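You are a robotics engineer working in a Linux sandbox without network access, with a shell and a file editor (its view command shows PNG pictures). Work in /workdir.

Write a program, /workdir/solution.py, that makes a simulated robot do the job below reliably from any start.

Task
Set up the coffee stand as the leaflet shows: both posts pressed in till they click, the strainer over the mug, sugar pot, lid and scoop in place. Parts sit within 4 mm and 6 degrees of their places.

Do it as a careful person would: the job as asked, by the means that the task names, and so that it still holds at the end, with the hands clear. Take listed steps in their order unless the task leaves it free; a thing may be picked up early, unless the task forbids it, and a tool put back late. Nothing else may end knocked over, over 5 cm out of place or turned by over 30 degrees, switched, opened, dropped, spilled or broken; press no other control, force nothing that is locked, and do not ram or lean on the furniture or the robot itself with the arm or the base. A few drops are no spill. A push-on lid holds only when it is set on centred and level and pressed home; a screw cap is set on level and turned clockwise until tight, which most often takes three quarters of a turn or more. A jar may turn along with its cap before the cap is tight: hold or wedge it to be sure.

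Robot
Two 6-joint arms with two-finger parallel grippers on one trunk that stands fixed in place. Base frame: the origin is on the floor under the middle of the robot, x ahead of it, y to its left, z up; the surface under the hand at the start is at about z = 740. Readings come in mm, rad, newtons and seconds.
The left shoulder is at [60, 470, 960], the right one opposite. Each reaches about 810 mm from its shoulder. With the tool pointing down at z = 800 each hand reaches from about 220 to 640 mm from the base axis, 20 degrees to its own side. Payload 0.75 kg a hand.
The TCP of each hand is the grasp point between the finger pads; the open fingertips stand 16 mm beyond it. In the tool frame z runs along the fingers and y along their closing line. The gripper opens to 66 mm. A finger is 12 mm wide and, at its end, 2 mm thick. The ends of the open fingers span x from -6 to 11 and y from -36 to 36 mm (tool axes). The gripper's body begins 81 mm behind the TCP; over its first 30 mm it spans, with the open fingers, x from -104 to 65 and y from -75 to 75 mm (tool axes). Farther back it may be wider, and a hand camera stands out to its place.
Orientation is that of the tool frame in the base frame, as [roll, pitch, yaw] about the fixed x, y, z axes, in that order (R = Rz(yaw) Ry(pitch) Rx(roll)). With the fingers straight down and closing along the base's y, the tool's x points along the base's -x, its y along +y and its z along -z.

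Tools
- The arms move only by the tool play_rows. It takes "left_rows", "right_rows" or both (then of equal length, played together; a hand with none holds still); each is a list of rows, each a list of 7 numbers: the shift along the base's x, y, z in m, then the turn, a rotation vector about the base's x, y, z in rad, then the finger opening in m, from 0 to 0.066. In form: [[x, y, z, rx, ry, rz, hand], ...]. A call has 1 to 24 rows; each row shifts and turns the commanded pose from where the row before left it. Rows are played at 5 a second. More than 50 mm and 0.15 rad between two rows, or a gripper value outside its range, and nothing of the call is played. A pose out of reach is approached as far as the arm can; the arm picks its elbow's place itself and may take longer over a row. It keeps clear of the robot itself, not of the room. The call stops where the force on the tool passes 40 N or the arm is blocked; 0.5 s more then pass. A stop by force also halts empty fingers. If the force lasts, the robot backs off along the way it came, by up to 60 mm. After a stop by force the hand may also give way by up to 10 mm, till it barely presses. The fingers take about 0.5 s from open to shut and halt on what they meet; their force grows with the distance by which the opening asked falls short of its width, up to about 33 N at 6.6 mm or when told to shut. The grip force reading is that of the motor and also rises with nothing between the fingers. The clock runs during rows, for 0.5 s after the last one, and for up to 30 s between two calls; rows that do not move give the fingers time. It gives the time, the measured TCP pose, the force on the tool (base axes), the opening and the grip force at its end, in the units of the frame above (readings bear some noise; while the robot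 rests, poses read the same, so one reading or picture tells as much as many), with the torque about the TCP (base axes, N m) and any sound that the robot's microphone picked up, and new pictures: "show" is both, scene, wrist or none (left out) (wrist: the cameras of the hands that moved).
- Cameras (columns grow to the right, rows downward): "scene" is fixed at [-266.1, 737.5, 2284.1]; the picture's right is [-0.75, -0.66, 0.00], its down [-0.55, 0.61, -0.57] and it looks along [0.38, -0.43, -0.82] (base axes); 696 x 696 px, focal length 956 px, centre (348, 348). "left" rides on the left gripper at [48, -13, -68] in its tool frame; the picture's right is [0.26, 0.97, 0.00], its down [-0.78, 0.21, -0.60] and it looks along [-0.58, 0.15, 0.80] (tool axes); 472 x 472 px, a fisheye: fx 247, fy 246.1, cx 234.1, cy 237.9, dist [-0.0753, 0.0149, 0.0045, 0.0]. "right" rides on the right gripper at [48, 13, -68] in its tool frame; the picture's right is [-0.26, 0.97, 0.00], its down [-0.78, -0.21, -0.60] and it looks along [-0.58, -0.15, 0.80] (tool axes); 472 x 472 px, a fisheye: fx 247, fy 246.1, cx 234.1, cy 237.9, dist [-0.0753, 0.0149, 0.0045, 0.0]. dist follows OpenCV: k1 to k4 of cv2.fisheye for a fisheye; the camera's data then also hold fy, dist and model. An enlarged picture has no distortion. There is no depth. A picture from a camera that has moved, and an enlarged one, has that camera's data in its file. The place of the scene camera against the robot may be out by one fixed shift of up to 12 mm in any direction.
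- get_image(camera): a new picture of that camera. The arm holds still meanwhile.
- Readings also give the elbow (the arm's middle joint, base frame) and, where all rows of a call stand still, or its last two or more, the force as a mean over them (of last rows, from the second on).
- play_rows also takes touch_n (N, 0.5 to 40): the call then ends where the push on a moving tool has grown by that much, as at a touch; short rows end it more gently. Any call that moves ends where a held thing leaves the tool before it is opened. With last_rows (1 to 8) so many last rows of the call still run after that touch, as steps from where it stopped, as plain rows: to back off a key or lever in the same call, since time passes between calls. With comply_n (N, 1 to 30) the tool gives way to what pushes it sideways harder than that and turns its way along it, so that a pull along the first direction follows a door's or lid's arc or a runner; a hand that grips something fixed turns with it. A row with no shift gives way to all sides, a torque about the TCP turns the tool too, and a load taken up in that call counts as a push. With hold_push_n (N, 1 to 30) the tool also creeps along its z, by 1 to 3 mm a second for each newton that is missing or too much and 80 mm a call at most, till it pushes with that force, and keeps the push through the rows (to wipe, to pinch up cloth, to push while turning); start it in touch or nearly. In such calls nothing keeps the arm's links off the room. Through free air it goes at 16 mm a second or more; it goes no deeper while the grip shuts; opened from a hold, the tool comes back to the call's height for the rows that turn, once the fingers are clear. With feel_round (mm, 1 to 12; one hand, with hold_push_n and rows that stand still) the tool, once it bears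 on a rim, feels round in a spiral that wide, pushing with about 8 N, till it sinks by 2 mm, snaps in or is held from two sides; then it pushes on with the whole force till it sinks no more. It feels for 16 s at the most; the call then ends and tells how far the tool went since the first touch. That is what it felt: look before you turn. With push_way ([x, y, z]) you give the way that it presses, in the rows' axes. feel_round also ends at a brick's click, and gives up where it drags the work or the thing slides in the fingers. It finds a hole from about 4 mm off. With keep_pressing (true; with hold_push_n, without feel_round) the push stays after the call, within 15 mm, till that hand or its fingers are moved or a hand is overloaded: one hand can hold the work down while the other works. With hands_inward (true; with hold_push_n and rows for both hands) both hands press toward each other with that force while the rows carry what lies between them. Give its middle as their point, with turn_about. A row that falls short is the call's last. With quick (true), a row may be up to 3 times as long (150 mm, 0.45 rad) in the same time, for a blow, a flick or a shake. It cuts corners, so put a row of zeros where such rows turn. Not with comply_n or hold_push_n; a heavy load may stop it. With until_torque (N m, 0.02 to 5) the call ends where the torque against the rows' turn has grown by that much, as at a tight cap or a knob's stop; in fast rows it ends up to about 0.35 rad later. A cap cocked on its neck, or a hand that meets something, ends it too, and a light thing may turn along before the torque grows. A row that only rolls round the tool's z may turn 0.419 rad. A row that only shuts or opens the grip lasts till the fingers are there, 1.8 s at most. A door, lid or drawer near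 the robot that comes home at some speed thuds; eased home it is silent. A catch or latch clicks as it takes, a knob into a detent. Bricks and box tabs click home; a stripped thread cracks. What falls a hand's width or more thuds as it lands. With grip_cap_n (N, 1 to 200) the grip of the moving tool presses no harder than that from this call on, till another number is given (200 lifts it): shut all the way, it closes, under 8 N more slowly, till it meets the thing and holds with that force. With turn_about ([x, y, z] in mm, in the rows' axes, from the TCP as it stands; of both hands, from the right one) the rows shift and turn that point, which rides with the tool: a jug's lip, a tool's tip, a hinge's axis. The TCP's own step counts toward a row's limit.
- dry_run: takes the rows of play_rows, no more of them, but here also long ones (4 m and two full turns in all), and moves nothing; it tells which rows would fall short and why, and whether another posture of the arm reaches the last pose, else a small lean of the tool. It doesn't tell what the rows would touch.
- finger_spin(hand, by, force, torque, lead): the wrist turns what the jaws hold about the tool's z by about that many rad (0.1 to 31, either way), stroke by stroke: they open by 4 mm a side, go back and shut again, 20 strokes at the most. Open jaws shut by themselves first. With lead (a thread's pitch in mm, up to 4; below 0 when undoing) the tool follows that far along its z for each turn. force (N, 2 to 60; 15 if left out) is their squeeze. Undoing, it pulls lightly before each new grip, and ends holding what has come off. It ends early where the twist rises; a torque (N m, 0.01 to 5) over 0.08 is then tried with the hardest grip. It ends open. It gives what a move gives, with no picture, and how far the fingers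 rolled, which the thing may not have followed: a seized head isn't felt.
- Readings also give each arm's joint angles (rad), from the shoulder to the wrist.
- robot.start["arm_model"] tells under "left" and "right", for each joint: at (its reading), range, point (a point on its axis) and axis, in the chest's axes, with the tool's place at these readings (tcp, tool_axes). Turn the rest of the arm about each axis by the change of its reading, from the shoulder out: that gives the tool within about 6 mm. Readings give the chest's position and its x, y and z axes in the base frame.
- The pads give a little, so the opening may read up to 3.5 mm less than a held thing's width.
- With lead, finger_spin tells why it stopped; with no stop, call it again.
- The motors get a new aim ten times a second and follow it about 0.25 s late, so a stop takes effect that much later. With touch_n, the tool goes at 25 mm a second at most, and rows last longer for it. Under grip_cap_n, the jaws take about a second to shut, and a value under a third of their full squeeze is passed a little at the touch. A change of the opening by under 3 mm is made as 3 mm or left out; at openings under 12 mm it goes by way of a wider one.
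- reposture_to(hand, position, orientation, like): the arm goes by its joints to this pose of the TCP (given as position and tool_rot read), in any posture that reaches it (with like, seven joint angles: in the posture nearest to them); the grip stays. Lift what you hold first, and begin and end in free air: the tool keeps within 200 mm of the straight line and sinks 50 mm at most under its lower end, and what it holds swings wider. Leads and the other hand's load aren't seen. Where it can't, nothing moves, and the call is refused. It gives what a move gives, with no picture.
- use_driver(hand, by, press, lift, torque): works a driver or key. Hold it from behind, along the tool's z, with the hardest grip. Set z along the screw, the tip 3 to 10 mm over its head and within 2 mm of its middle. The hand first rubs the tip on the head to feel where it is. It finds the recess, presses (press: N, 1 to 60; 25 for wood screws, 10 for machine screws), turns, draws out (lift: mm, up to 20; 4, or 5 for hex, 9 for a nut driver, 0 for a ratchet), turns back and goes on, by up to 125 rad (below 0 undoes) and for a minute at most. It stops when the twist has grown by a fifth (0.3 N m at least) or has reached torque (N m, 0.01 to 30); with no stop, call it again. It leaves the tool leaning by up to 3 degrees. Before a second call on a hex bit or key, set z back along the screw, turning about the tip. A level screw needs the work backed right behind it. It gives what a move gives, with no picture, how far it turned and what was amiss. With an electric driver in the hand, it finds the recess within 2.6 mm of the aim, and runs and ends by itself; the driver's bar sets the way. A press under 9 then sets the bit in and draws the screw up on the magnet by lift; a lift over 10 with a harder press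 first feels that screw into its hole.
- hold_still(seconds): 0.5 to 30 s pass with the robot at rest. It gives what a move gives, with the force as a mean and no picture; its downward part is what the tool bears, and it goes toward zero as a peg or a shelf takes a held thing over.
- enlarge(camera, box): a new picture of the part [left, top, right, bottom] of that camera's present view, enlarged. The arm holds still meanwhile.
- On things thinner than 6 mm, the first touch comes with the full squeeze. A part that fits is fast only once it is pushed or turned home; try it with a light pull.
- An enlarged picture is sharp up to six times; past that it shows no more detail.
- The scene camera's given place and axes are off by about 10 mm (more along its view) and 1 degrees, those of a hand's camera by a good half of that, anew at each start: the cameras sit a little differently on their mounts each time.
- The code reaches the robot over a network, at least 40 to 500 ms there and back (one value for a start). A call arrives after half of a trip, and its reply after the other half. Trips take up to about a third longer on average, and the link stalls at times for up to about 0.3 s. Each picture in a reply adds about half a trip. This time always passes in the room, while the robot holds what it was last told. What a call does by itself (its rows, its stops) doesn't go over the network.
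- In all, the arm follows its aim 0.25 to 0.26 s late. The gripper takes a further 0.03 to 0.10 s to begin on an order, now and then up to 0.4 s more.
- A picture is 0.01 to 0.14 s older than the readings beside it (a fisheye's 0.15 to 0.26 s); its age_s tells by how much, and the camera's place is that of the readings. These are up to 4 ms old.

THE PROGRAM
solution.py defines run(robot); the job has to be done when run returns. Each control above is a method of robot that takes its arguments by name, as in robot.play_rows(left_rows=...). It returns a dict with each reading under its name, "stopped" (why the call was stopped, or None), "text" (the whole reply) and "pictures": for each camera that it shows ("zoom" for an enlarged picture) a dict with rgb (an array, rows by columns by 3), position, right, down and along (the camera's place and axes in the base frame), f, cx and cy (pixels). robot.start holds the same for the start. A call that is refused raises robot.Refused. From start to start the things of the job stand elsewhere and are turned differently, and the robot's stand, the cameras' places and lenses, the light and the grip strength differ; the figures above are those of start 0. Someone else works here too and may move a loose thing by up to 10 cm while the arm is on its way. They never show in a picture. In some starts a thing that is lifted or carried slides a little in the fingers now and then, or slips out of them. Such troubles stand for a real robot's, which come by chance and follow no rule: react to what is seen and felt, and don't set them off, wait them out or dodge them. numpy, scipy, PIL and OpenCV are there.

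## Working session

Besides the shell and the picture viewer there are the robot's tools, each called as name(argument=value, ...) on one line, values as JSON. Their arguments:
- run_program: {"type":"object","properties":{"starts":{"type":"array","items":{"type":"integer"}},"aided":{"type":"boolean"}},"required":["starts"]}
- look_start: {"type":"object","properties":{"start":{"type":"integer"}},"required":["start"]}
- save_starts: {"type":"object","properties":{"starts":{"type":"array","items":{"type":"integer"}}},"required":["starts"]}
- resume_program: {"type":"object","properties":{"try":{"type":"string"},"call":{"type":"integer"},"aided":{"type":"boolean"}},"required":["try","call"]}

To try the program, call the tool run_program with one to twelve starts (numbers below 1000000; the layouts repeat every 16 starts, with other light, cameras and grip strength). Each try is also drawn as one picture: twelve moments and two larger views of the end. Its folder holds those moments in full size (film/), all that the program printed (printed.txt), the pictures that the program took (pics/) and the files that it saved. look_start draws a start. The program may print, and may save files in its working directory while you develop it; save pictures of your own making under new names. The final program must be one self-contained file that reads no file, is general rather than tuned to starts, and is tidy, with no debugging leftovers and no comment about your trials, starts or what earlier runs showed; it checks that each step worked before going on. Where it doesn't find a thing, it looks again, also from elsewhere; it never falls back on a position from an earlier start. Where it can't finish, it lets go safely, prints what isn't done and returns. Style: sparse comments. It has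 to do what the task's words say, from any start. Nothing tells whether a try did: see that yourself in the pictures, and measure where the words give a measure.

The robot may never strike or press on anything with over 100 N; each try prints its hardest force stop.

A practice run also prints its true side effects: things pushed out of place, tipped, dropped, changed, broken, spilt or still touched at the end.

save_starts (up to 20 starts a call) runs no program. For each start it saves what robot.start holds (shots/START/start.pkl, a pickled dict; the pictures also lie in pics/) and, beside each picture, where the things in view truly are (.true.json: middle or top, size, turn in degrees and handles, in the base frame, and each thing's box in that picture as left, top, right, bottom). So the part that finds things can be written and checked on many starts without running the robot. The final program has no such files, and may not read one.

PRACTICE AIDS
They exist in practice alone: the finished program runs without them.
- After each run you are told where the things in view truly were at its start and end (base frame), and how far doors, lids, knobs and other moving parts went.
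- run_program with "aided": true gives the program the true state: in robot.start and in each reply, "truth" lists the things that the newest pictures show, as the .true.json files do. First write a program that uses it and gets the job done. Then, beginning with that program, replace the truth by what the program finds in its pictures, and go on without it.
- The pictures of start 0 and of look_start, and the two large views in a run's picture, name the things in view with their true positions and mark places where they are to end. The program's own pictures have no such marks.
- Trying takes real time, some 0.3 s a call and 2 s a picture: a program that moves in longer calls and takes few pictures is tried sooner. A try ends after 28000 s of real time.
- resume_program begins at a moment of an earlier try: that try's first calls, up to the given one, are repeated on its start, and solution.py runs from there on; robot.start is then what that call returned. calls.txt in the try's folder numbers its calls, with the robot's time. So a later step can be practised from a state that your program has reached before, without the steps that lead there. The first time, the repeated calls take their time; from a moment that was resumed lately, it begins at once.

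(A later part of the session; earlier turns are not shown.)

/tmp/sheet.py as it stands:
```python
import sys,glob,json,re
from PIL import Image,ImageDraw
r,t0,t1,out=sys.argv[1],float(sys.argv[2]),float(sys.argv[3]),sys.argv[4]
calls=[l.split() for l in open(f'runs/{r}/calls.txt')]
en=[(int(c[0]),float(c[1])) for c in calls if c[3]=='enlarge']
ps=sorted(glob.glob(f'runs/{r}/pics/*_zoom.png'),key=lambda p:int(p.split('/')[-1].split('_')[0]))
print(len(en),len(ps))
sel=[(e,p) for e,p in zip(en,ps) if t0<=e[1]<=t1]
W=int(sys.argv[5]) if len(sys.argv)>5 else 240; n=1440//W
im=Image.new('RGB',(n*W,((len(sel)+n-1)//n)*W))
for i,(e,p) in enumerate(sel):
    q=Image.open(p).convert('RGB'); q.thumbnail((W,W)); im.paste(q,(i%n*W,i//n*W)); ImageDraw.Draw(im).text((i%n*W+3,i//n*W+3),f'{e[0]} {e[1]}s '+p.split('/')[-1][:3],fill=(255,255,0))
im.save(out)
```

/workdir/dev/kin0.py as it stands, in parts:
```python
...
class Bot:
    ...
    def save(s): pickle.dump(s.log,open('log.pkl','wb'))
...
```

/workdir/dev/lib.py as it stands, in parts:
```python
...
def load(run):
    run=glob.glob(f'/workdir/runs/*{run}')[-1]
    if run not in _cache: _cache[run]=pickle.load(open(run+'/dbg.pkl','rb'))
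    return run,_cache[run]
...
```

run_program(starts=[248,249,250,251,252,253,254,255,256,257,258,259])

```text
start 248: the program ran to its end; ended at 1003 s after 497 calls; force stops 0; side effects: none; picture: runs/032_start248/film.png
truly, at the start (base frame, mm): stand base middle [438.0, -39.0, 752.0], turned 162.0 degrees; coffee scoop middle [635.0, 30.0, 746.0], turned 137.0 degrees; enamel mug middle [608.0, -385.0, 768.0], turned 22.0 degrees; sugar pot middle [633.0, -120.0, 763.0], turned -55.0 degrees; sugar pot lid middle [412.0, -354.0, 753.0], turned 107.0 degrees; ring yoke middle [437.0, 240.0, 757.0], turned -130.0 degrees; flannel strainer middle [540.0, -248.0, 796.0], turned -30.0 degrees; turned post middle [666.0, 338.0, 827.0], turned -107.0 degrees; turned post middle [648.0, 280.0, 827.0], turned -107.0 degrees; strainer beaker middle [552.0, -228.0, 780.0], turned -100.0 degrees; yoke rest middle [465.0, 250.0, 746.0], turned -90.0 degrees
truly, at the end (base frame, mm): stand base middle [438.0, -39.0, 752.0], turned 162.0 degrees; coffee scoop middle [347.0, -47.0, 800.0], turned 163.0 degrees; enamel mug middle [475.0, -41.0, 786.0], turned 163.0 degrees; sugar pot middle [367.0, 3.0, 781.0], turned -92.0 degrees; sugar pot lid middle [367.0, 4.0, 811.0], turned -107.0 degrees; ring yoke middle [471.0, -49.0, 900.0], turned 162.0 degrees; flannel strainer middle [477.0, -24.0, 883.0], turned 163.0 degrees; turned post middle [416.0, -32.0, 829.0], turned -31.0 degrees; turned post middle [527.0, -67.0, 829.0], turned -89.0 degrees
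Setback: the left arm cannot reach that far

start 249: the program ran to its end; ended at 629 s after 343 calls; force stops 0; side effects: none; picture: runs/032_start249/film.png
truly, at the start (base frame, mm): stand base middle [488.0, -18.0, 752.0], turned -13.0 degrees; coffee scoop middle [484.0, 97.0, 746.0], turned 79.0 degrees; enamel mug middle [421.0, -295.0, 768.0], turned 114.0 degrees; sugar pot middle [625.0, -423.0, 763.0], turned -148.0 degrees; sugar pot lid middle [276.0, -313.0, 753.0], turned 18.0 degrees; ring yoke middle [336.0, 290.0, 746.0], turned 82.0 degrees; flannel strainer middle [576.0, -278.0, 796.0], turned 19.0 degrees; turned post middle [562.0, 321.0, 827.0], turned -82.0 degrees; turned post middle [570.0, 262.0, 827.0], turned -82.0 degrees; strainer beaker middle [569.0, -255.0, 780.0], turned -51.0 degrees; yoke rest middle [465.0, 200.0, 746.0], turned -90.0 degrees
truly, at the end (base frame, mm): stand base middle [488.0, -19.0, 752.0], turned -13.0 degrees; coffee scoop middle [579.0, -3.0, 800.0], turned -13.0 degrees; enamel mug middle [451.0, -20.0, 786.0], turned -13.0 degrees; sugar pot middle [563.0, -55.0, 781.0], turned -78.0 degrees; sugar pot lid middle [563.0, -55.0, 811.0], turned 163.0 degrees; ring yoke middle [453.0, -11.0, 900.0], turned -13.0 degrees; flannel strainer middle [449.0, -34.0, 883.0], turned -13.0 degrees; turned post middle [510.0, -24.0, 829.0], turned -23.0 degrees; turned post middle [397.0, 2.0, 829.0], turned -102.0 degrees
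Setback: the scoop lies elsewhere

start 250: the program ran to its end; ended at 502 s after 314 calls; force stops 0; side effects: none; picture: runs/032_start250/film.png
truly, at the start (base frame, mm): stand base middle [564.0, 191.0, 752.0], turned 33.0 degrees; coffee scoop middle [462.0, 450.0, 746.0], turned -10.0 degrees; enamel mug middle [348.0, 171.0, 768.0], turned -124.0 degrees; sugar pot middle [325.0, 2.0, 763.0], turned 47.0 degrees; sugar pot lid middle [562.0, -242.0, 753.0], turned 97.0 degrees; ring yoke middle [296.0, 326.0, 754.0], turned 160.0 degrees; flannel strainer middle [532.0, -7.0, 796.0], turned 7.0 degrees; turned post middle [607.0, 496.0, 827.0], turned -96.0 degrees; turned post middle [601.0, 437.0, 827.0], turned -96.0 degrees; yoke rest middle [361.0, 346.0, 746.0], turned -91.0 degrees; strainer beaker middle [529.0, 17.0, 780.0], turned -63.0 degrees
truly, at the end (base frame, mm): stand base middle [564.0, 191.0, 752.0], turned 32.0 degrees; coffee scoop middle [617.0, 267.0, 800.0], turned 33.0 degrees; enamel mug middle [539.0, 164.0, 786.0], turned 32.0 degrees; sugar pot middle [642.0, 219.0, 781.0], turned 144.0 degrees; sugar pot lid middle [642.0, 219.0, 811.0], turned -88.0 degrees; ring yoke middle [535.0, 172.0, 900.0], turned 32.0 degrees; flannel strainer middle [549.0, 151.0, 883.0], turned 34.0 degrees; turned post middle [486.0, 141.0, 829.0], turned -128.0 degrees; turned post middle [584.0, 203.0, 829.0], turned -118.0 degrees; yoke rest middle [362.0, 347.0, 746.0], turned -91.0 degrees

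start 251: the program ran to its end; ended at 1070 s after 546 calls; force stops 0; side effects: coador pot on the floor; picture: runs/032_start251/film.png
truly, at the start (base frame, mm): stand base middle [473.0, 197.0, 752.0], turned 175.0 degrees; coffee scoop middle [502.0, -41.0, 746.0], turned -144.0 degrees; enamel mug middle [326.0, 7.0, 768.0], turned 13.0 degrees; sugar pot middle [613.0, -191.0, 763.0], turned -88.0 degrees; sugar pot lid middle [651.0, -355.0, 753.0], turned -42.0 degrees; ring yoke middle [369.0, 406.0, 746.0], turned 61.0 degrees; flannel strainer middle [530.0, -160.0, 796.0], turned 0.0 degrees; turned post middle [571.0, 435.0, 827.0], turned -69.0 degrees; turned post middle [593.0, 379.0, 827.0], turned -69.0 degrees; yoke rest middle [465.0, 350.0, 746.0], turned -90.0 degrees; peg block middle [593.0, 379.0, 751.0], turned -69.0 degrees
truly, at the end (base frame, mm): stand base middle [471.0, 198.0, 752.0], turned 176.0 degrees; coffee scoop middle [383.0, 169.0, 800.0], turned 175.0 degrees; enamel mug middle [506.0, 205.0, 786.0], turned 177.0 degrees; sugar pot middle [423.0, -642.0, 24.0], turned 1.0 degrees; sugar pot lid middle [651.0, -355.0, 753.0], turned -42.0 degrees; ring yoke middle [505.0, 195.0, 900.0], turned 176.0 degrees; flannel strainer middle [506.0, 219.0, 883.0], turned 175.0 degrees; turned post middle [564.0, 191.0, 829.0], turned -67.0 degrees; turned post middle [448.0, 200.0, 829.0], turned 155.0 degrees; yoke rest middle [465.0, 350.0, 746.0], turned -90.0 degrees
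Setback: the mug lies elsewhere
Setback: the pot is not where it was
Not done: the pot (the pot is nowhere to be seen)
Not done: the lid (it was not seen in its place)

start 252: the program ran to its end; ended at 665 s after 373 calls; force stops 0; side effects: none; picture: runs/032_start252/film.png
truly, at the start (base frame, mm): stand base middle [447.0, -73.0, 752.0], turned 151.0 degrees; coffee scoop middle [688.0, 222.0, 746.0], turned -146.0 degrees; enamel mug middle [467.0, -308.0, 768.0], turned 137.0 degrees; sugar pot middle [558.0, -481.0, 763.0], turned -17.0 degrees; sugar pot lid middle [351.0, -360.0, 753.0], turned -46.0 degrees; ring yoke middle [319.0, 152.0, 746.0], turned 11.0 degrees; flannel strainer middle [591.0, -279.0, 796.0], turned 5.0 degrees; turned post middle [583.0, 276.0, 827.0], turned -97.0 degrees; turned post middle [576.0, 217.0, 827.0], turned -97.0 degrees; yoke rest middle [465.0, 200.0, 746.0], turned -90.0 degrees; strainer beaker middle [589.0, -256.0, 780.0], turned -65.0 degrees; peg block middle [576.0, 217.0, 751.0], turned -97.0 degrees
truly, at the end (base frame, mm): stand base middle [446.0, -73.0, 752.0], turned 151.0 degrees; coffee scoop middle [354.0, -63.0, 800.0], turned 151.0 degrees; enamel mug middle [482.0, -81.0, 786.0], turned 151.0 degrees; sugar pot middle [385.0, -19.0, 781.0], turned -102.0 degrees; sugar pot lid middle [385.0, -19.0, 811.0], turned -144.0 degrees; ring yoke middle [477.0, -89.0, 900.0], turned 151.0 degrees; flannel strainer middle [489.0, -70.0, 883.0], turned 152.0 degrees; turned post middle [426.0, -62.0, 829.0], turned -148.0 degrees; turned post middle [528.0, -118.0, 829.0], turned -69.0 degrees
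Setback: the yoke lies elsewhere

start 253: the program ran to its end; ended at 865 s after 441 calls; force stops 0; side effects: none; picture: runs/032_start253/film.png
truly, at the start (base frame, mm): stand base middle [591.0, 184.0, 752.0], turned -92.0 degrees; coffee scoop middle [726.0, 435.0, 746.0], turned -172.0 degrees; enamel mug middle [405.0, -96.0, 768.0], turned -145.0 degrees; sugar pot middle [558.0, -189.0, 763.0], turned 157.0 degrees; sugar pot lid middle [571.0, -268.0, 753.0], turned -77.0 degrees; ring yoke middle [309.0, 121.0, 746.0], turned 103.0 degrees; flannel strainer middle [522.0, -63.0, 796.0], turned 3.0 degrees; turned post middle [567.0, 481.0, 827.0], turned -83.0 degrees; turned post middle [574.0, 421.0, 827.0], turned -83.0 degrees; yoke rest middle [465.0, 400.0, 746.0], turned -90.0 degrees; peg block middle [574.0, 421.0, 751.0], turned -83.0 degrees; strainer beaker middle [521.0, -39.0, 780.0], turned -67.0 degrees; coffee stand leaflet middle [798.0, 61.0, 873.0], turned -93.0 degrees
truly, at the end (base frame, mm): stand base middle [588.0, 186.0, 752.0], turned -93.0 degrees; coffee scoop middle [621.0, 99.0, 800.0], turned -92.0 degrees; enamel mug middle [581.0, 222.0, 786.0], turned -93.0 degrees; sugar pot middle [566.0, 106.0, 781.0], turned -170.0 degrees; sugar pot lid middle [567.0, 106.0, 811.0], turned -144.0 degrees; ring yoke middle [590.0, 221.0, 900.0], turned -92.0 degrees; flannel strainer middle [566.0, 223.0, 883.0], turned -93.0 degrees; turned post middle [587.0, 163.0, 829.0], turned -133.0 degrees; turned post middle [593.0, 279.0, 829.0], turned -103.0 degrees; yoke rest middle [465.0, 400.0, 746.0], turned -90.0 degrees

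start 254: the program ran to its end; ended at 620 s after 346 calls; force stops 0; side effects: none; picture: runs/032_start254/film.png
truly, at the start (base frame, mm): stand base middle [449.0, 149.0, 752.0], turned -12.0 degrees; coffee scoop middle [664.0, 436.0, 746.0], turned 171.0 degrees; enamel mug middle [631.0, 136.0, 768.0], turned -16.0 degrees; sugar pot middle [327.0, -13.0, 763.0], turned 117.0 degrees; sugar pot lid middle [424.0, -164.0, 753.0], turned -61.0 degrees; ring yoke middle [306.0, 388.0, 746.0], turned -136.0 degrees; flannel strainer middle [528.0, -33.0, 796.0], turned -56.0 degrees; turned post middle [609.0, 421.0, 827.0], turned -76.0 degrees; turned post middle [623.0, 362.0, 827.0], turned -76.0 degrees; yoke rest middle [465.0, 400.0, 746.0], turned -90.0 degrees; strainer beaker middle [548.0, -20.0, 780.0], turned -126.0 degrees; peg block middle [623.0, 362.0, 751.0], turned -76.0 degrees
truly, at the end (base frame, mm): stand base middle [449.0, 149.0, 752.0], turned -12.0 degrees; coffee scoop middle [539.0, 167.0, 800.0], turned -12.0 degrees; enamel mug middle [413.0, 146.0, 786.0], turned -12.0 degrees; sugar pot middle [524.0, 115.0, 781.0], turned 129.0 degrees; sugar pot lid middle [524.0, 115.0, 811.0], turned -96.0 degrees; ring yoke middle [416.0, 157.0, 900.0], turned -12.0 degrees; flannel strainer middle [409.0, 133.0, 883.0], turned -12.0 degrees; turned post middle [472.0, 144.0, 829.0], turned -122.0 degrees; turned post middle [358.0, 169.0, 829.0], turned -112.0 degrees; yoke rest middle [465.0, 400.0, 746.0], turned -90.0 degrees

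start 255: the program ran to its end; ended at 737 s after 389 calls; force stops 0; side effects: none; picture: runs/032_start255/film.png
truly, at the start (base frame, mm): stand base middle [410.0, 34.0, 752.0], turned -167.0 degrees; coffee scoop middle [395.0, 166.0, 746.0], turned -99.0 degrees; enamel mug middle [325.0, -414.0, 768.0], turned 159.0 degrees; sugar pot middle [338.0, -256.0, 763.0], turned 142.0 degrees; sugar pot lid middle [420.0, -252.0, 753.0], turned -179.0 degrees; ring yoke middle [610.0, 65.0, 746.0], turned 103.0 degrees; flannel strainer middle [597.0, -245.0, 796.0], turned -49.0 degrees; turned post middle [639.0, 356.0, 827.0], turned -85.0 degrees; turned post middle [644.0, 296.0, 827.0], turned -85.0 degrees; strainer beaker middle [615.0, -229.0, 780.0], turned -119.0 degrees
truly, at the end (base frame, mm): stand base middle [409.0, 34.0, 752.0], turned -166.0 degrees; coffee scoop middle [336.0, -22.0, 800.0], turned -168.0 degrees; enamel mug middle [440.0, 53.0, 786.0], turned -166.0 degrees; sugar pot middle [327.0, 31.0, 781.0], turned 33.0 degrees; sugar pot lid middle [326.0, 32.0, 811.0], turned -21.0 degrees; ring yoke middle [443.0, 42.0, 900.0], turned -166.0 degrees; flannel strainer middle [437.0, 65.0, 883.0], turned -165.0 degrees; turned post middle [500.0, 57.0, 829.0], turned -126.0 degrees; turned post middle [387.0, 28.0, 829.0], turned -125.0 degrees

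start 256: the program ran to its end; ended at 619 s after 317 calls; force stops 0; side effects: none; picture: runs/032_start256/film.png
truly, at the start (base frame, mm): stand base middle [321.0, 48.0, 752.0], turned -58.0 degrees; coffee scoop middle [595.0, 57.0, 746.0], turned 5.0 degrees; enamel mug middle [508.0, 19.0, 768.0], turned -47.0 degrees; sugar pot middle [690.0, -341.0, 763.0], turned -139.0 degrees; sugar pot lid middle [369.0, -293.0, 753.0], turned -88.0 degrees; ring yoke middle [376.0, 293.0, 754.0], turned -108.0 degrees; flannel strainer middle [518.0, -257.0, 796.0], turned -43.0 degrees; turned post middle [620.0, 359.0, 827.0], turned -100.0 degrees; turned post middle [610.0, 300.0, 827.0], turned -100.0 degrees; yoke rest middle [402.0, 258.0, 746.0], turned -66.0 degrees; strainer beaker middle [534.0, -239.0, 780.0], turned -113.0 degrees; peg block middle [610.0, 300.0, 751.0], turned -100.0 degrees
truly, at the end (base frame, mm): stand base middle [320.0, 49.0, 752.0], turned -58.0 degrees; coffee scoop middle [395.0, -4.0, 800.0], turned -58.0 degrees; enamel mug middle [293.0, 73.0, 786.0], turned -58.0 degrees; sugar pot middle [347.0, -28.0, 781.0], turned -16.0 degrees; sugar pot lid middle [346.0, -29.0, 811.0], turned 163.0 degrees; ring yoke middle [302.0, 80.0, 900.0], turned -58.0 degrees; flannel strainer middle [281.0, 68.0, 883.0], turned -59.0 degrees; turned post middle [332.0, 30.0, 829.0], turned -145.0 degrees; turned post middle [271.0, 129.0, 829.0], turned -149.0 degrees

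start 257: the program ran to its end; ended at 603 s after 340 calls; force stops 0; side effects: none; picture: runs/032_start257/film.png
truly, at the start (base frame, mm): stand base middle [398.0, 32.0, 752.0], turned -6.0 degrees; coffee scoop middle [662.0, 350.0, 746.0], turned 35.0 degrees; enamel mug middle [428.0, -101.0, 768.0], turned -122.0 degrees; sugar pot middle [479.0, -387.0, 763.0], turned 140.0 degrees; sugar pot lid middle [624.0, 67.0, 753.0], turned -119.0 degrees; ring yoke middle [315.0, 281.0, 746.0], turned 144.0 degrees; flannel strainer middle [567.0, -243.0, 796.0], turned -23.0 degrees; turned post middle [547.0, 436.0, 827.0], turned -87.0 degrees; turned post middle [550.0, 376.0, 827.0], turned -87.0 degrees; strainer beaker middle [576.0, -221.0, 780.0], turned -93.0 degrees
truly, at the end (base frame, mm): stand base middle [397.0, 31.0, 752.0], turned -5.0 degrees; coffee scoop middle [484.0, 60.0, 800.0], turned -4.0 degrees; enamel mug middle [362.0, 24.0, 786.0], turned -2.0 degrees; sugar pot middle [475.0, 5.0, 781.0], turned 65.0 degrees; sugar pot lid middle [474.0, 5.0, 811.0], turned -166.0 degrees; ring yoke middle [362.0, 33.0, 900.0], turned -5.0 degrees; flannel strainer middle [360.0, 10.0, 883.0], turned -5.0 degrees; turned post middle [420.0, 29.0, 829.0], turned -125.0 degrees; turned post middle [304.0, 39.0, 829.0], turned 115.0 degrees

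start 258: the program ran to its end; ended at 835 s after 437 calls; force stops 0; side effects: none; picture: runs/032_start258/film.png
truly, at the start (base frame, mm): stand base middle [437.0, 61.0, 752.0], turned -129.0 degrees; coffee scoop middle [633.0, 115.0, 746.0], turned 163.0 degrees; enamel mug middle [316.0, -125.0, 768.0], turned -176.0 degrees; sugar pot middle [522.0, -422.0, 763.0], turned -21.0 degrees; sugar pot lid middle [402.0, -279.0, 753.0], turned 9.0 degrees; ring yoke middle [403.0, 276.0, 754.0], turned 163.0 degrees; flannel strainer middle [520.0, -166.0, 796.0], turned -54.0 degrees; turned post middle [627.0, 340.0, 827.0], turned -91.0 degrees; turned post middle [626.0, 280.0, 827.0], turned -91.0 degrees; strainer beaker middle [539.0, -152.0, 780.0], turned -124.0 degrees; yoke rest middle [465.0, 300.0, 746.0], turned -90.0 degrees; peg block middle [626.0, 280.0, 751.0], turned -91.0 degrees
truly, at the end (base frame, mm): stand base middle [437.0, 61.0, 752.0], turned -129.0 degrees; coffee scoop middle [410.0, -27.0, 800.0], turned -129.0 degrees; enamel mug middle [450.0, 95.0, 786.0], turned -129.0 degrees; sugar pot middle [373.0, 10.0, 781.0], turned -164.0 degrees; sugar pot lid middle [373.0, 10.0, 811.0], turned 170.0 degrees; ring yoke middle [459.0, 89.0, 900.0], turned 51.0 degrees; flannel strainer middle [440.0, 103.0, 883.0], turned -129.0 degrees; turned post middle [422.0, 44.0, 829.0], turned -129.0 degrees; turned post middle [495.0, 134.0, 829.0], turned -110.0 degrees
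Setback: the pot is not where it was
Setback: the pot is not where it was
Setback: the yoke is not where it was

start 259: the program ran to its end; ended at 810 s after 418 calls; force stops 0; side effects: none; picture: runs/032_start259/film.png
truly, at the start (base frame, mm): stand base middle [425.0, 26.0, 752.0], turned -152.0 degrees; coffee scoop middle [667.0, 259.0, 746.0], turned 172.0 degrees; enamel mug middle [383.0, -183.0, 768.0], turned -49.0 degrees; sugar pot middle [452.0, -297.0, 763.0], turned 39.0 degrees; sugar pot lid middle [701.0, -218.0, 753.0], turned -15.0 degrees; ring yoke middle [409.0, 256.0, 753.0], turned -69.0 degrees; flannel strainer middle [571.0, -234.0, 796.0], turned -5.0 degrees; turned post middle [586.0, 371.0, 827.0], turned -107.0 degrees; turned post middle [569.0, 314.0, 827.0], turned -107.0 degrees; strainer beaker middle [574.0, -210.0, 780.0], turned -75.0 degrees
truly, at the end (base frame, mm): stand base middle [425.0, 26.0, 752.0], turned -152.0 degrees; coffee scoop middle [367.0, -45.0, 800.0], turned -154.0 degrees; enamel mug middle [451.0, 52.0, 786.0], turned -153.0 degrees; sugar pot middle [344.0, 5.0, 781.0], turned -120.0 degrees; sugar pot lid middle [344.0, 5.0, 811.0], turned 95.0 degrees; ring yoke middle [456.0, 42.0, 900.0], turned -152.0 degrees; flannel strainer middle [443.0, 65.0, 883.0], turned -152.0 degrees; turned post middle [404.0, 15.0, 829.0], turned -152.0 degrees; turned post middle [507.0, 70.0, 829.0], turned -122.0 degrees
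Setback: the mug is not where it was
```

```bash
cd /workdir; awk '$2>100 && $2<290' runs/032_start251/calls.txt | awk '{printf "%s:%s:%s ",$1,$2,substr($4,1,4)}'; python3 /tmp/sheet.py 032_start251 125 260 /tmp/a.png 240
```

```text
51:102.3:play 52:102.4:enla 53:105.4:play 54:107.0:play 55:107.2:enla 56:110.2:play 57:112.1:play 58:113.2:play 59:113.3:enla 60:116.1:play 61:118.7:play 62:118.9:enla 63:123.3:play 64:124.2:repo 65:129.7:play 66:131.5:play 67:131.7:enla 68:132.0:enla 69:134.6:play 70:134.8:enla 71:137.6:play 72:137.8:enla 73:140.0:play 74:141.6:play 75:143.7:play 76:145.5:play 77:147.8:play 78:147.9:enla 79:154.1:play 80:154.3:enla 81:154.6:enla 82:158.1:play 83:159.9:play 84:161.6:play 85:164.4:play 86:164.6:enla 87:170.4:play 88:172.3:play 89:173.1:repo 90:178.1:play 91:178.2:enla 92:178.6:enla 93:181.3:play 94:181.4:enla 95:183.4:play 96:185.2:play 97:188.8:play 98:188.9:enla 99:190.8:play 100:192.7:play 101:194.5:play 102:196.8:play 103:196.9:enla 104:203.2:play 105:204.7:play 106:204.8:enla 107:205.6:enla 108:206.6:enla 109:209.5:play 110:211.2:play 111:213.6:play 112:219.1:play 113:220.6:play 114:220.7:enla 115:224.4:play 116:224.5:enla 117:227.9:play 118:228.1:enla 119:231.9:play 120:232.7:repo 121:237.6:play 122:237.8:enla 123:242.3:play 124:243.1:repo 125:245.6:play 126:245.7:enla 127:249.3:play 128:249.4:enla 129:254.3:play 130:254.4:enla 131:259.8:play 132:259.9:enla 133:264.0:play 134:264.1:enla 135:267.6:play 136:268.4:repo 137:272.5:play 138:272.7:enla 139:273.2:enla 140:276.5:play 141:276.6:enla 142:277.1:enla 143:280.7:play 144:280.9:enla 145:281.3:enla 146:287.0:play 147:287.1:enla 148:287.6:enla 206 206
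```

View /tmp/a.png

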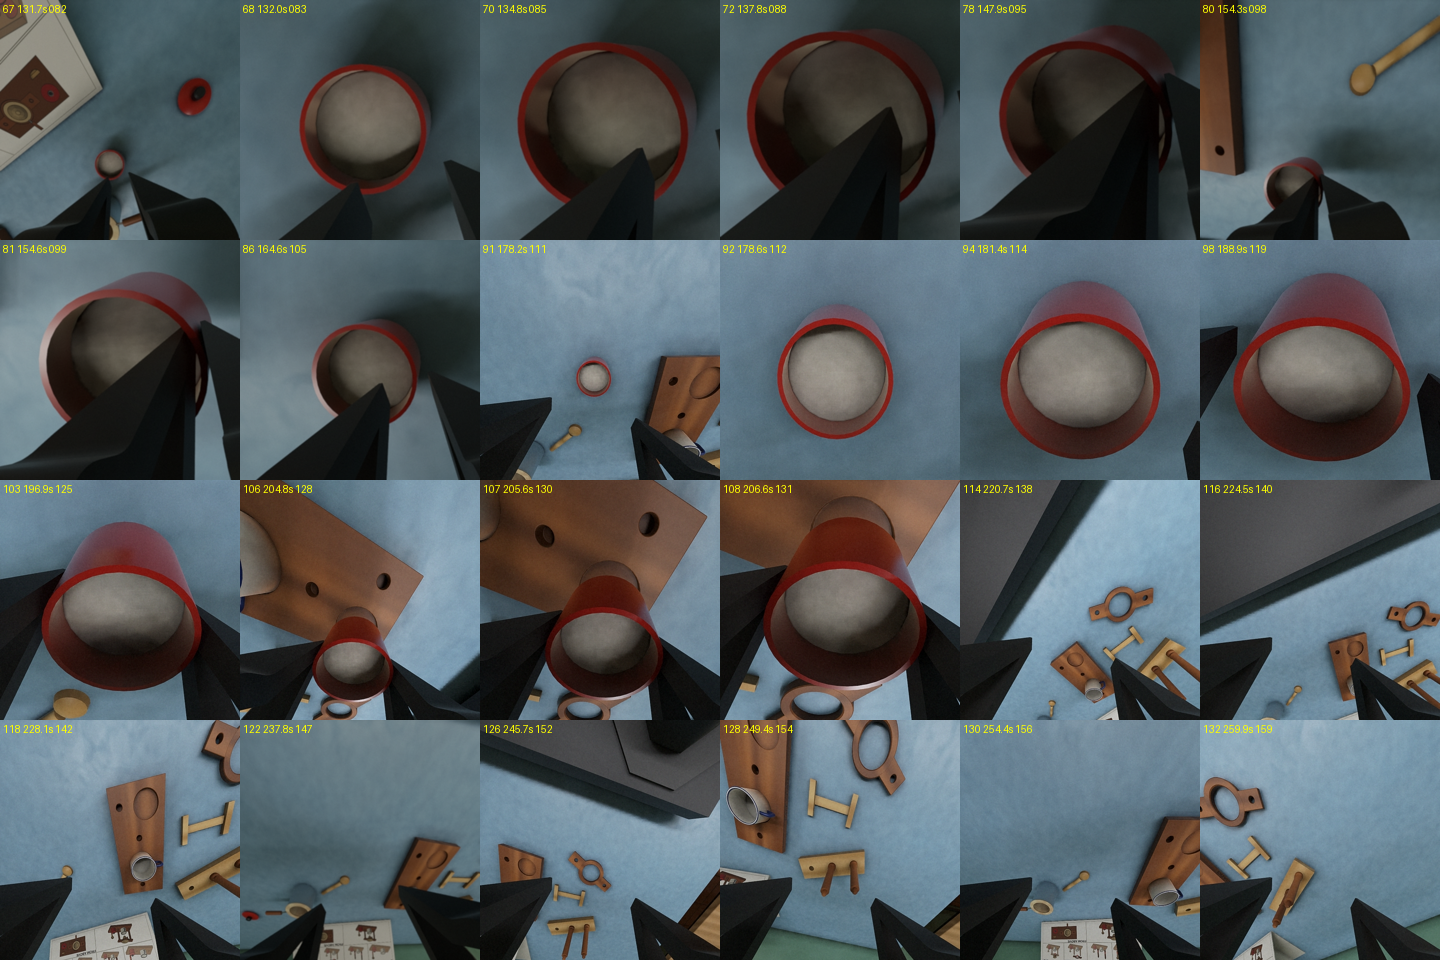

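View /workdir/runs/032_start251/film.png

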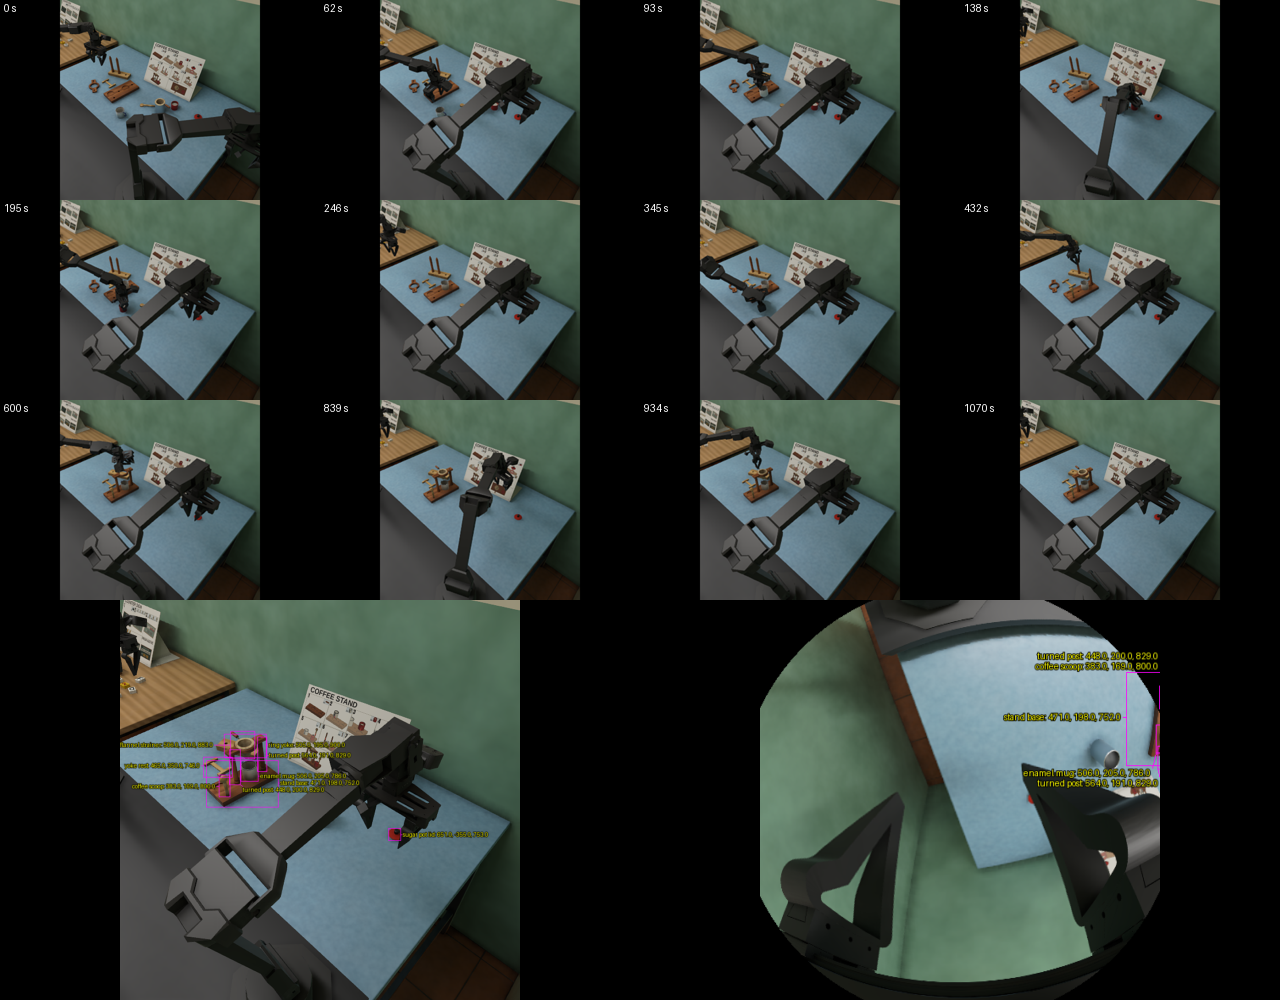

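```bash
cd /workdir; cat > solution.py <<'E'
def run(robot):
    print({k: v for k, v in robot.start.items() if k.startswith('left') and k.endswith(('position', 'force', 'opening', 'rot')) or k in ('clock', 'stopped', 'heard')})
    for k in range(2):
        r = robot.get_image(camera='scene')
        print(r.get('clock'), [(t['centre'], t['tilt']) for t in r.get('truth', []) if t['name'] == 'sugar pot'])
E
python3 - <<'E'
from PIL import Image
ims=[Image.open(f'/workdir/runs/032_start251/pics/{n}_zoom.png').convert('RGB') for n in (125,128,130,131)]
o=Image.new('RGB',(472*4,472))
for i,m in enumerate(ims): o.paste(m,(i*472,0))
o.save('/tmp/a.png')
E
```

```text
(no output)
```

resume_program(try="032_start251", call=108, aided=true)

```text
start 251: the program ran to its end; ended at 207 s after 2 calls; force stops 0; side effects: coador pot is still touched; picture: runs/033_start251/film.png
truly, at the start (base frame, mm): stand base middle [473.0, 197.0, 752.0], turned 175.0 degrees; coffee scoop middle [502.0, -41.0, 746.0], turned -144.0 degrees; enamel mug middle [326.0, 7.0, 768.0], turned 13.0 degrees; sugar pot middle [613.0, -191.0, 763.0], turned -88.0 degrees; sugar pot lid middle [651.0, -355.0, 753.0], turned -42.0 degrees; ring yoke middle [369.0, 406.0, 746.0], turned 61.0 degrees; flannel strainer middle [530.0, -160.0, 796.0], turned 0.0 degrees; turned post middle [571.0, 435.0, 827.0], turned -69.0 degrees; turned post middle [593.0, 379.0, 827.0], turned -69.0 degrees; yoke rest middle [465.0, 350.0, 746.0], turned -90.0 degrees; peg block middle [593.0, 379.0, 751.0], turned -69.0 degrees
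truly, at the end (base frame, mm): stand base middle [473.0, 197.0, 752.0], turned 175.0 degrees; coffee scoop middle [502.0, -41.0, 746.0], turned -144.0 degrees; enamel mug middle [508.0, 204.0, 786.0], turned 176.0 degrees; sugar pot middle [395.0, 220.0, 832.0], turned 56.0 degrees; sugar pot lid middle [651.0, -355.0, 753.0], turned -42.0 degrees; ring yoke middle [369.0, 406.0, 746.0], turned 61.0 degrees; flannel strainer middle [530.0, -160.0, 796.0], turned 0.0 degrees; turned post middle [571.0, 435.0, 827.0], turned -69.0 degrees; turned post middle [593.0, 379.0, 827.0], turned -69.0 degrees; yoke rest middle [465.0, 350.0, 746.0], turned -90.0 degrees; peg block middle [593.0, 379.0, 751.0], turned -69.0 degrees; strainer beaker middle [530.0, -136.0, 780.0], turned -70.0 degrees
{'stopped': None, 'clock': 206.6, 'left_position': [396.2, 221.0, 842.7], 'left_tool_rot': [-3.105, 0.044, -1.658], 'left_contact_force': [4.1, -4.6, -2.7], 'left_opening': 46.5, 'left_gripper_force': 33.0}
None [([395.0, 220.0, 832.0], 1)]
None [([395.0, 220.0, 832.0], 1)]
```

resume_program(try="032_start251", call=109, aided=true)

```text
start 251: the program ran to its end; ended at 210 s after 2 calls; force stops 0; side effects: coador pot is still touched; picture: runs/034_start251/film.png
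truly, at the start (base frame, mm): stand base middle [473.0, 197.0, 752.0], turned 175.0 degrees; coffee scoop middle [502.0, -41.0, 746.0], turned -144.0 degrees; enamel mug middle [326.0, 7.0, 768.0], turned 13.0 degrees; sugar pot middle [613.0, -191.0, 763.0], turned -88.0 degrees; sugar pot lid middle [651.0, -355.0, 753.0], turned -42.0 degrees; ring yoke middle [369.0, 406.0, 746.0], turned 61.0 degrees; flannel strainer middle [530.0, -160.0, 796.0], turned 0.0 degrees; turned post middle [571.0, 435.0, 827.0], turned -69.0 degrees; turned post middle [593.0, 379.0, 827.0], turned -69.0 degrees; yoke rest middle [465.0, 350.0, 746.0], turned -90.0 degrees; peg block middle [593.0, 379.0, 751.0], turned -69.0 degrees
truly, at the end (base frame, mm): stand base middle [473.0, 197.0, 752.0], turned 175.0 degrees; coffee scoop middle [502.0, -41.0, 746.0], turned -144.0 degrees; enamel mug middle [508.0, 204.0, 786.0], turned 176.0 degrees; sugar pot middle [394.0, 220.0, 796.0], turned 56.0 degrees; sugar pot lid middle [651.0, -355.0, 753.0], turned -42.0 degrees; ring yoke middle [369.0, 406.0, 746.0], turned 61.0 degrees; flannel strainer middle [530.0, -160.0, 796.0], turned 0.0 degrees; turned post middle [571.0, 435.0, 827.0], turned -69.0 degrees; turned post middle [593.0, 379.0, 827.0], turned -69.0 degrees; yoke rest middle [465.0, 350.0, 746.0], turned -90.0 degrees; peg block middle [593.0, 379.0, 751.0], turned -69.0 degrees; strainer beaker middle [530.0, -136.0, 780.0], turned -70.0 degrees
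{'stopped': None, 'clock': 209.7, 'left_position': [395.0, 221.1, 807.2], 'left_tool_rot': [-3.116, 0.038, -1.662], 'left_contact_force': [1.0, -0.9, 2.6], 'left_mean force': [1.05, -0.93, 1.65], 'left_opening': 46.5, 'left_gripper_force': 33.0}
None [([394.0, 220.0, 796.0], 0)]
None [([394.0, 220.0, 796.0], 0)]
```

View /tmp/a.png

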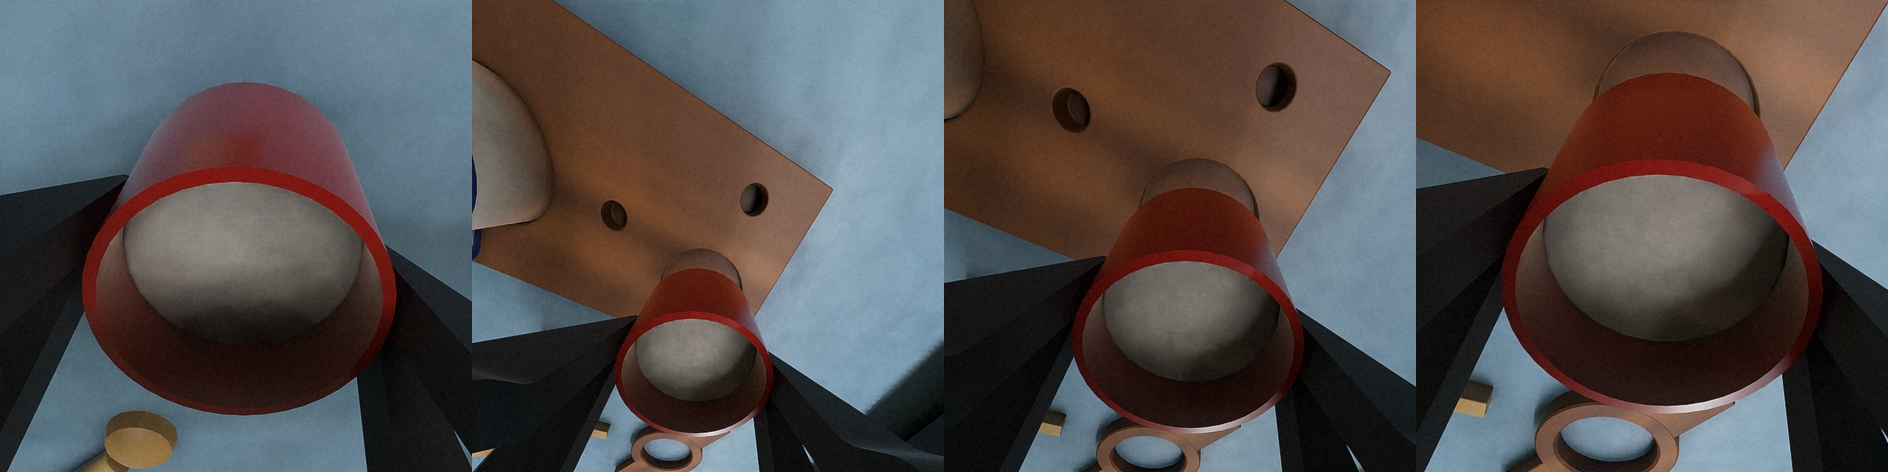

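resume_program(try="032_start251", call=110, aided=true)

```text
start 251: the program ran to its end; ended at 212 s after 2 calls; force stops 0; side effects: none; picture: runs/035_start251/film.png
truly, at the start (base frame, mm): stand base middle [473.0, 197.0, 752.0], turned 175.0 degrees; coffee scoop middle [502.0, -41.0, 746.0], turned -144.0 degrees; enamel mug middle [326.0, 7.0, 768.0], turned 13.0 degrees; sugar pot middle [613.0, -191.0, 763.0], turned -88.0 degrees; sugar pot lid middle [651.0, -355.0, 753.0], turned -42.0 degrees; ring yoke middle [369.0, 406.0, 746.0], turned 61.0 degrees; flannel strainer middle [530.0, -160.0, 796.0], turned 0.0 degrees; turned post middle [571.0, 435.0, 827.0], turned -69.0 degrees; turned post middle [593.0, 379.0, 827.0], turned -69.0 degrees; yoke rest middle [465.0, 350.0, 746.0], turned -90.0 degrees; peg block middle [593.0, 379.0, 751.0], turned -69.0 degrees
truly, at the end (base frame, mm): stand base middle [473.0, 197.0, 752.0], turned 175.0 degrees; coffee scoop middle [502.0, -41.0, 746.0], turned -144.0 degrees; enamel mug middle [508.0, 204.0, 786.0], turned 176.0 degrees; sugar pot middle [394.0, 221.0, 781.0], turned 56.0 degrees; sugar pot lid middle [651.0, -355.0, 753.0], turned -42.0 degrees; ring yoke middle [369.0, 406.0, 746.0], turned 61.0 degrees; flannel strainer middle [530.0, -160.0, 796.0], turned 0.0 degrees; turned post middle [571.0, 435.0, 827.0], turned -69.0 degrees; turned post middle [593.0, 379.0, 827.0], turned -69.0 degrees; yoke rest middle [465.0, 350.0, 746.0], turned -90.0 degrees; peg block middle [593.0, 379.0, 751.0], turned -69.0 degrees; strainer beaker middle [530.0, -136.0, 780.0], turned -70.0 degrees
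{'stopped': None, 'clock': 211.2, 'left_position': [394.9, 221.2, 806.8], 'left_tool_rot': [-3.116, 0.038, -1.662], 'left_contact_force': [1.0, -1.3, 3.0], 'left_mean force': [1.06, -1.26, 2.04], 'left_opening': 64.6, 'left_gripper_force': 0.0}
None [([394.0, 221.0, 781.0], 0)]
None [([394.0, 221.0, 781.0], 0)]
```

resume_program(try="032_start251", call=111, aided=true)

```text
start 251: the program ran to its end; ended at 214 s after 2 calls; force stops 0; side effects: none; picture: runs/036_start251/film.png
truly, at the start (base frame, mm): stand base middle [473.0, 197.0, 752.0], turned 175.0 degrees; coffee scoop middle [502.0, -41.0, 746.0], turned -144.0 degrees; enamel mug middle [326.0, 7.0, 768.0], turned 13.0 degrees; sugar pot middle [613.0, -191.0, 763.0], turned -88.0 degrees; sugar pot lid middle [651.0, -355.0, 753.0], turned -42.0 degrees; ring yoke middle [369.0, 406.0, 746.0], turned 61.0 degrees; flannel strainer middle [530.0, -160.0, 796.0], turned 0.0 degrees; turned post middle [571.0, 435.0, 827.0], turned -69.0 degrees; turned post middle [593.0, 379.0, 827.0], turned -69.0 degrees; yoke rest middle [465.0, 350.0, 746.0], turned -90.0 degrees; peg block middle [593.0, 379.0, 751.0], turned -69.0 degrees
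truly, at the end (base frame, mm): stand base middle [473.0, 197.0, 752.0], turned 175.0 degrees; coffee scoop middle [502.0, -41.0, 746.0], turned -144.0 degrees; enamel mug middle [508.0, 204.0, 786.0], turned 176.0 degrees; sugar pot middle [394.0, 221.0, 781.0], turned 56.0 degrees; sugar pot lid middle [651.0, -355.0, 753.0], turned -42.0 degrees; ring yoke middle [369.0, 406.0, 746.0], turned 61.0 degrees; flannel strainer middle [530.0, -160.0, 796.0], turned 0.0 degrees; turned post middle [571.0, 435.0, 827.0], turned -69.0 degrees; turned post middle [593.0, 379.0, 827.0], turned -69.0 degrees; yoke rest middle [465.0, 350.0, 746.0], turned -90.0 degrees; peg block middle [593.0, 379.0, 751.0], turned -69.0 degrees; strainer beaker middle [530.0, -136.0, 780.0], turned -70.0 degrees
{'stopped': None, 'clock': 213.6, 'left_position': [396.3, 221.1, 849.8], 'left_tool_rot': [-3.114, 0.029, -1.653], 'left_contact_force': [0.0, -0.4, -3.0], 'left_mean force': [-0.52, -0.05, -4.0], 'left_opening': 64.6, 'left_gripper_force': 0.0}
None [([394.0, 221.0, 781.0], 0)]
None [([394.0, 221.0, 781.0], 0)]
```

resume_program(try="032_start251", call=109)

```text
start 251: the program ran to its end; ended at 210 s after 2 calls; force stops 0; side effects: coador pot is still touched; picture: runs/037_start251/film.png
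truly, at the start (base frame, mm): stand base middle [473.0, 197.0, 752.0], turned 175.0 degrees; coffee scoop middle [502.0, -41.0, 746.0], turned -144.0 degrees; enamel mug middle [326.0, 7.0, 768.0], turned 13.0 degrees; sugar pot middle [613.0, -191.0, 763.0], turned -88.0 degrees; sugar pot lid middle [651.0, -355.0, 753.0], turned -42.0 degrees; ring yoke middle [369.0, 406.0, 746.0], turned 61.0 degrees; flannel strainer middle [530.0, -160.0, 796.0], turned 0.0 degrees; turned post middle [571.0, 435.0, 827.0], turned -69.0 degrees; turned post middle [593.0, 379.0, 827.0], turned -69.0 degrees; yoke rest middle [465.0, 350.0, 746.0], turned -90.0 degrees; peg block middle [593.0, 379.0, 751.0], turned -69.0 degrees
truly, at the end (base frame, mm): stand base middle [473.0, 197.0, 752.0], turned 175.0 degrees; coffee scoop middle [502.0, -41.0, 746.0], turned -144.0 degrees; enamel mug middle [508.0, 204.0, 786.0], turned 176.0 degrees; sugar pot middle [394.0, 220.0, 796.0], turned 56.0 degrees; sugar pot lid middle [651.0, -355.0, 753.0], turned -42.0 degrees; ring yoke middle [369.0, 406.0, 746.0], turned 61.0 degrees; flannel strainer middle [530.0, -160.0, 796.0], turned 0.0 degrees; turned post middle [571.0, 435.0, 827.0], turned -69.0 degrees; turned post middle [593.0, 379.0, 827.0], turned -69.0 degrees; yoke rest middle [465.0, 350.0, 746.0], turned -90.0 degrees; peg block middle [593.0, 379.0, 751.0], turned -69.0 degrees; strainer beaker middle [530.0, -136.0, 780.0], turned -70.0 degrees
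{'stopped': None, 'clock': 209.7, 'left_position': [395.0, 221.1, 807.2], 'left_tool_rot': [-3.116, 0.038, -1.662], 'left_contact_force': [1.0, -0.9, 2.6], 'left_mean force': [1.05, -0.93, 1.65], 'left_opening': 46.5, 'left_gripper_force': 33.0}
None []
None []
```

```bash
cd /workdir; python3 - <<'E'
import json,glob
for n in (125,128,130,131,138,140):
    j=json.load(open(f'/workdir/runs/032_start251/pics/{n}_zoom.json')); print(n,j['position'],j['along'])
E
ls runs/032_start251/film; tail -3 runs/034_start251/calls.txt; sed -n 100,116p runs/034_start251/calls.txt | tr '\n' ';'; echo; sed -n 100,116p runs/032_start251/calls.txt | tr '\n' ';'
```

```text
125 [319.0, 51.6, 861.8] [0.6155, -0.125, -0.7782]
128 [402.1, 169.3, 908.4] [-0.0704, 0.6202, -0.7813]
130 [402.0, 169.4, 908.4] [-0.0704, 0.6202, -0.7813]
131 [402.0, 169.4, 908.6] [-0.0703, 0.6202, -0.7813]
138 [276.5, 367.3, 1091.9] [0.363, -0.4241, -0.8297]
140 [236.8, 144.2, 1114.6] [0.484, -0.1765, -0.8571]
00_0s.png
01_62s.png
02_93s.png
03_138s.png
04_195s.png
05_246s.png
06_345s.png
07_432s.png
08_600s.png
09_839s.png
10_934s.png
11_1070s.png
109 209.7 s play_rows
110 210.0 s get_image
111 210.2 s get_image
100 192.7 s play_rows;101 194.5 s play_rows;102 196.8 s play_rows;103 196.9 s enlarge;104 203.2 s play_rows;105 204.7 s play_rows;106 204.8 s enlarge;107 205.6 s enlarge;108 206.6 s enlarge;109 209.7 s play_rows;110 210.0 s get_image;111 210.2 s get_image;
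100 192.7 s play_rows;101 194.5 s play_rows;102 196.8 s play_rows;103 196.9 s enlarge;104 203.2 s play_rows;105 204.7 s play_rows;106 204.8 s enlarge;107 205.6 s enlarge;108 206.6 s enlarge;109 209.5 s play_rows;110 211.2 s play_rows;111 213.6 s play_rows;112 219.1 s play_rows;113 220.6 s play_rows;114 220.7 s enlarge;115 224.4 s play_rows;116 224.5 s enlarge;
```

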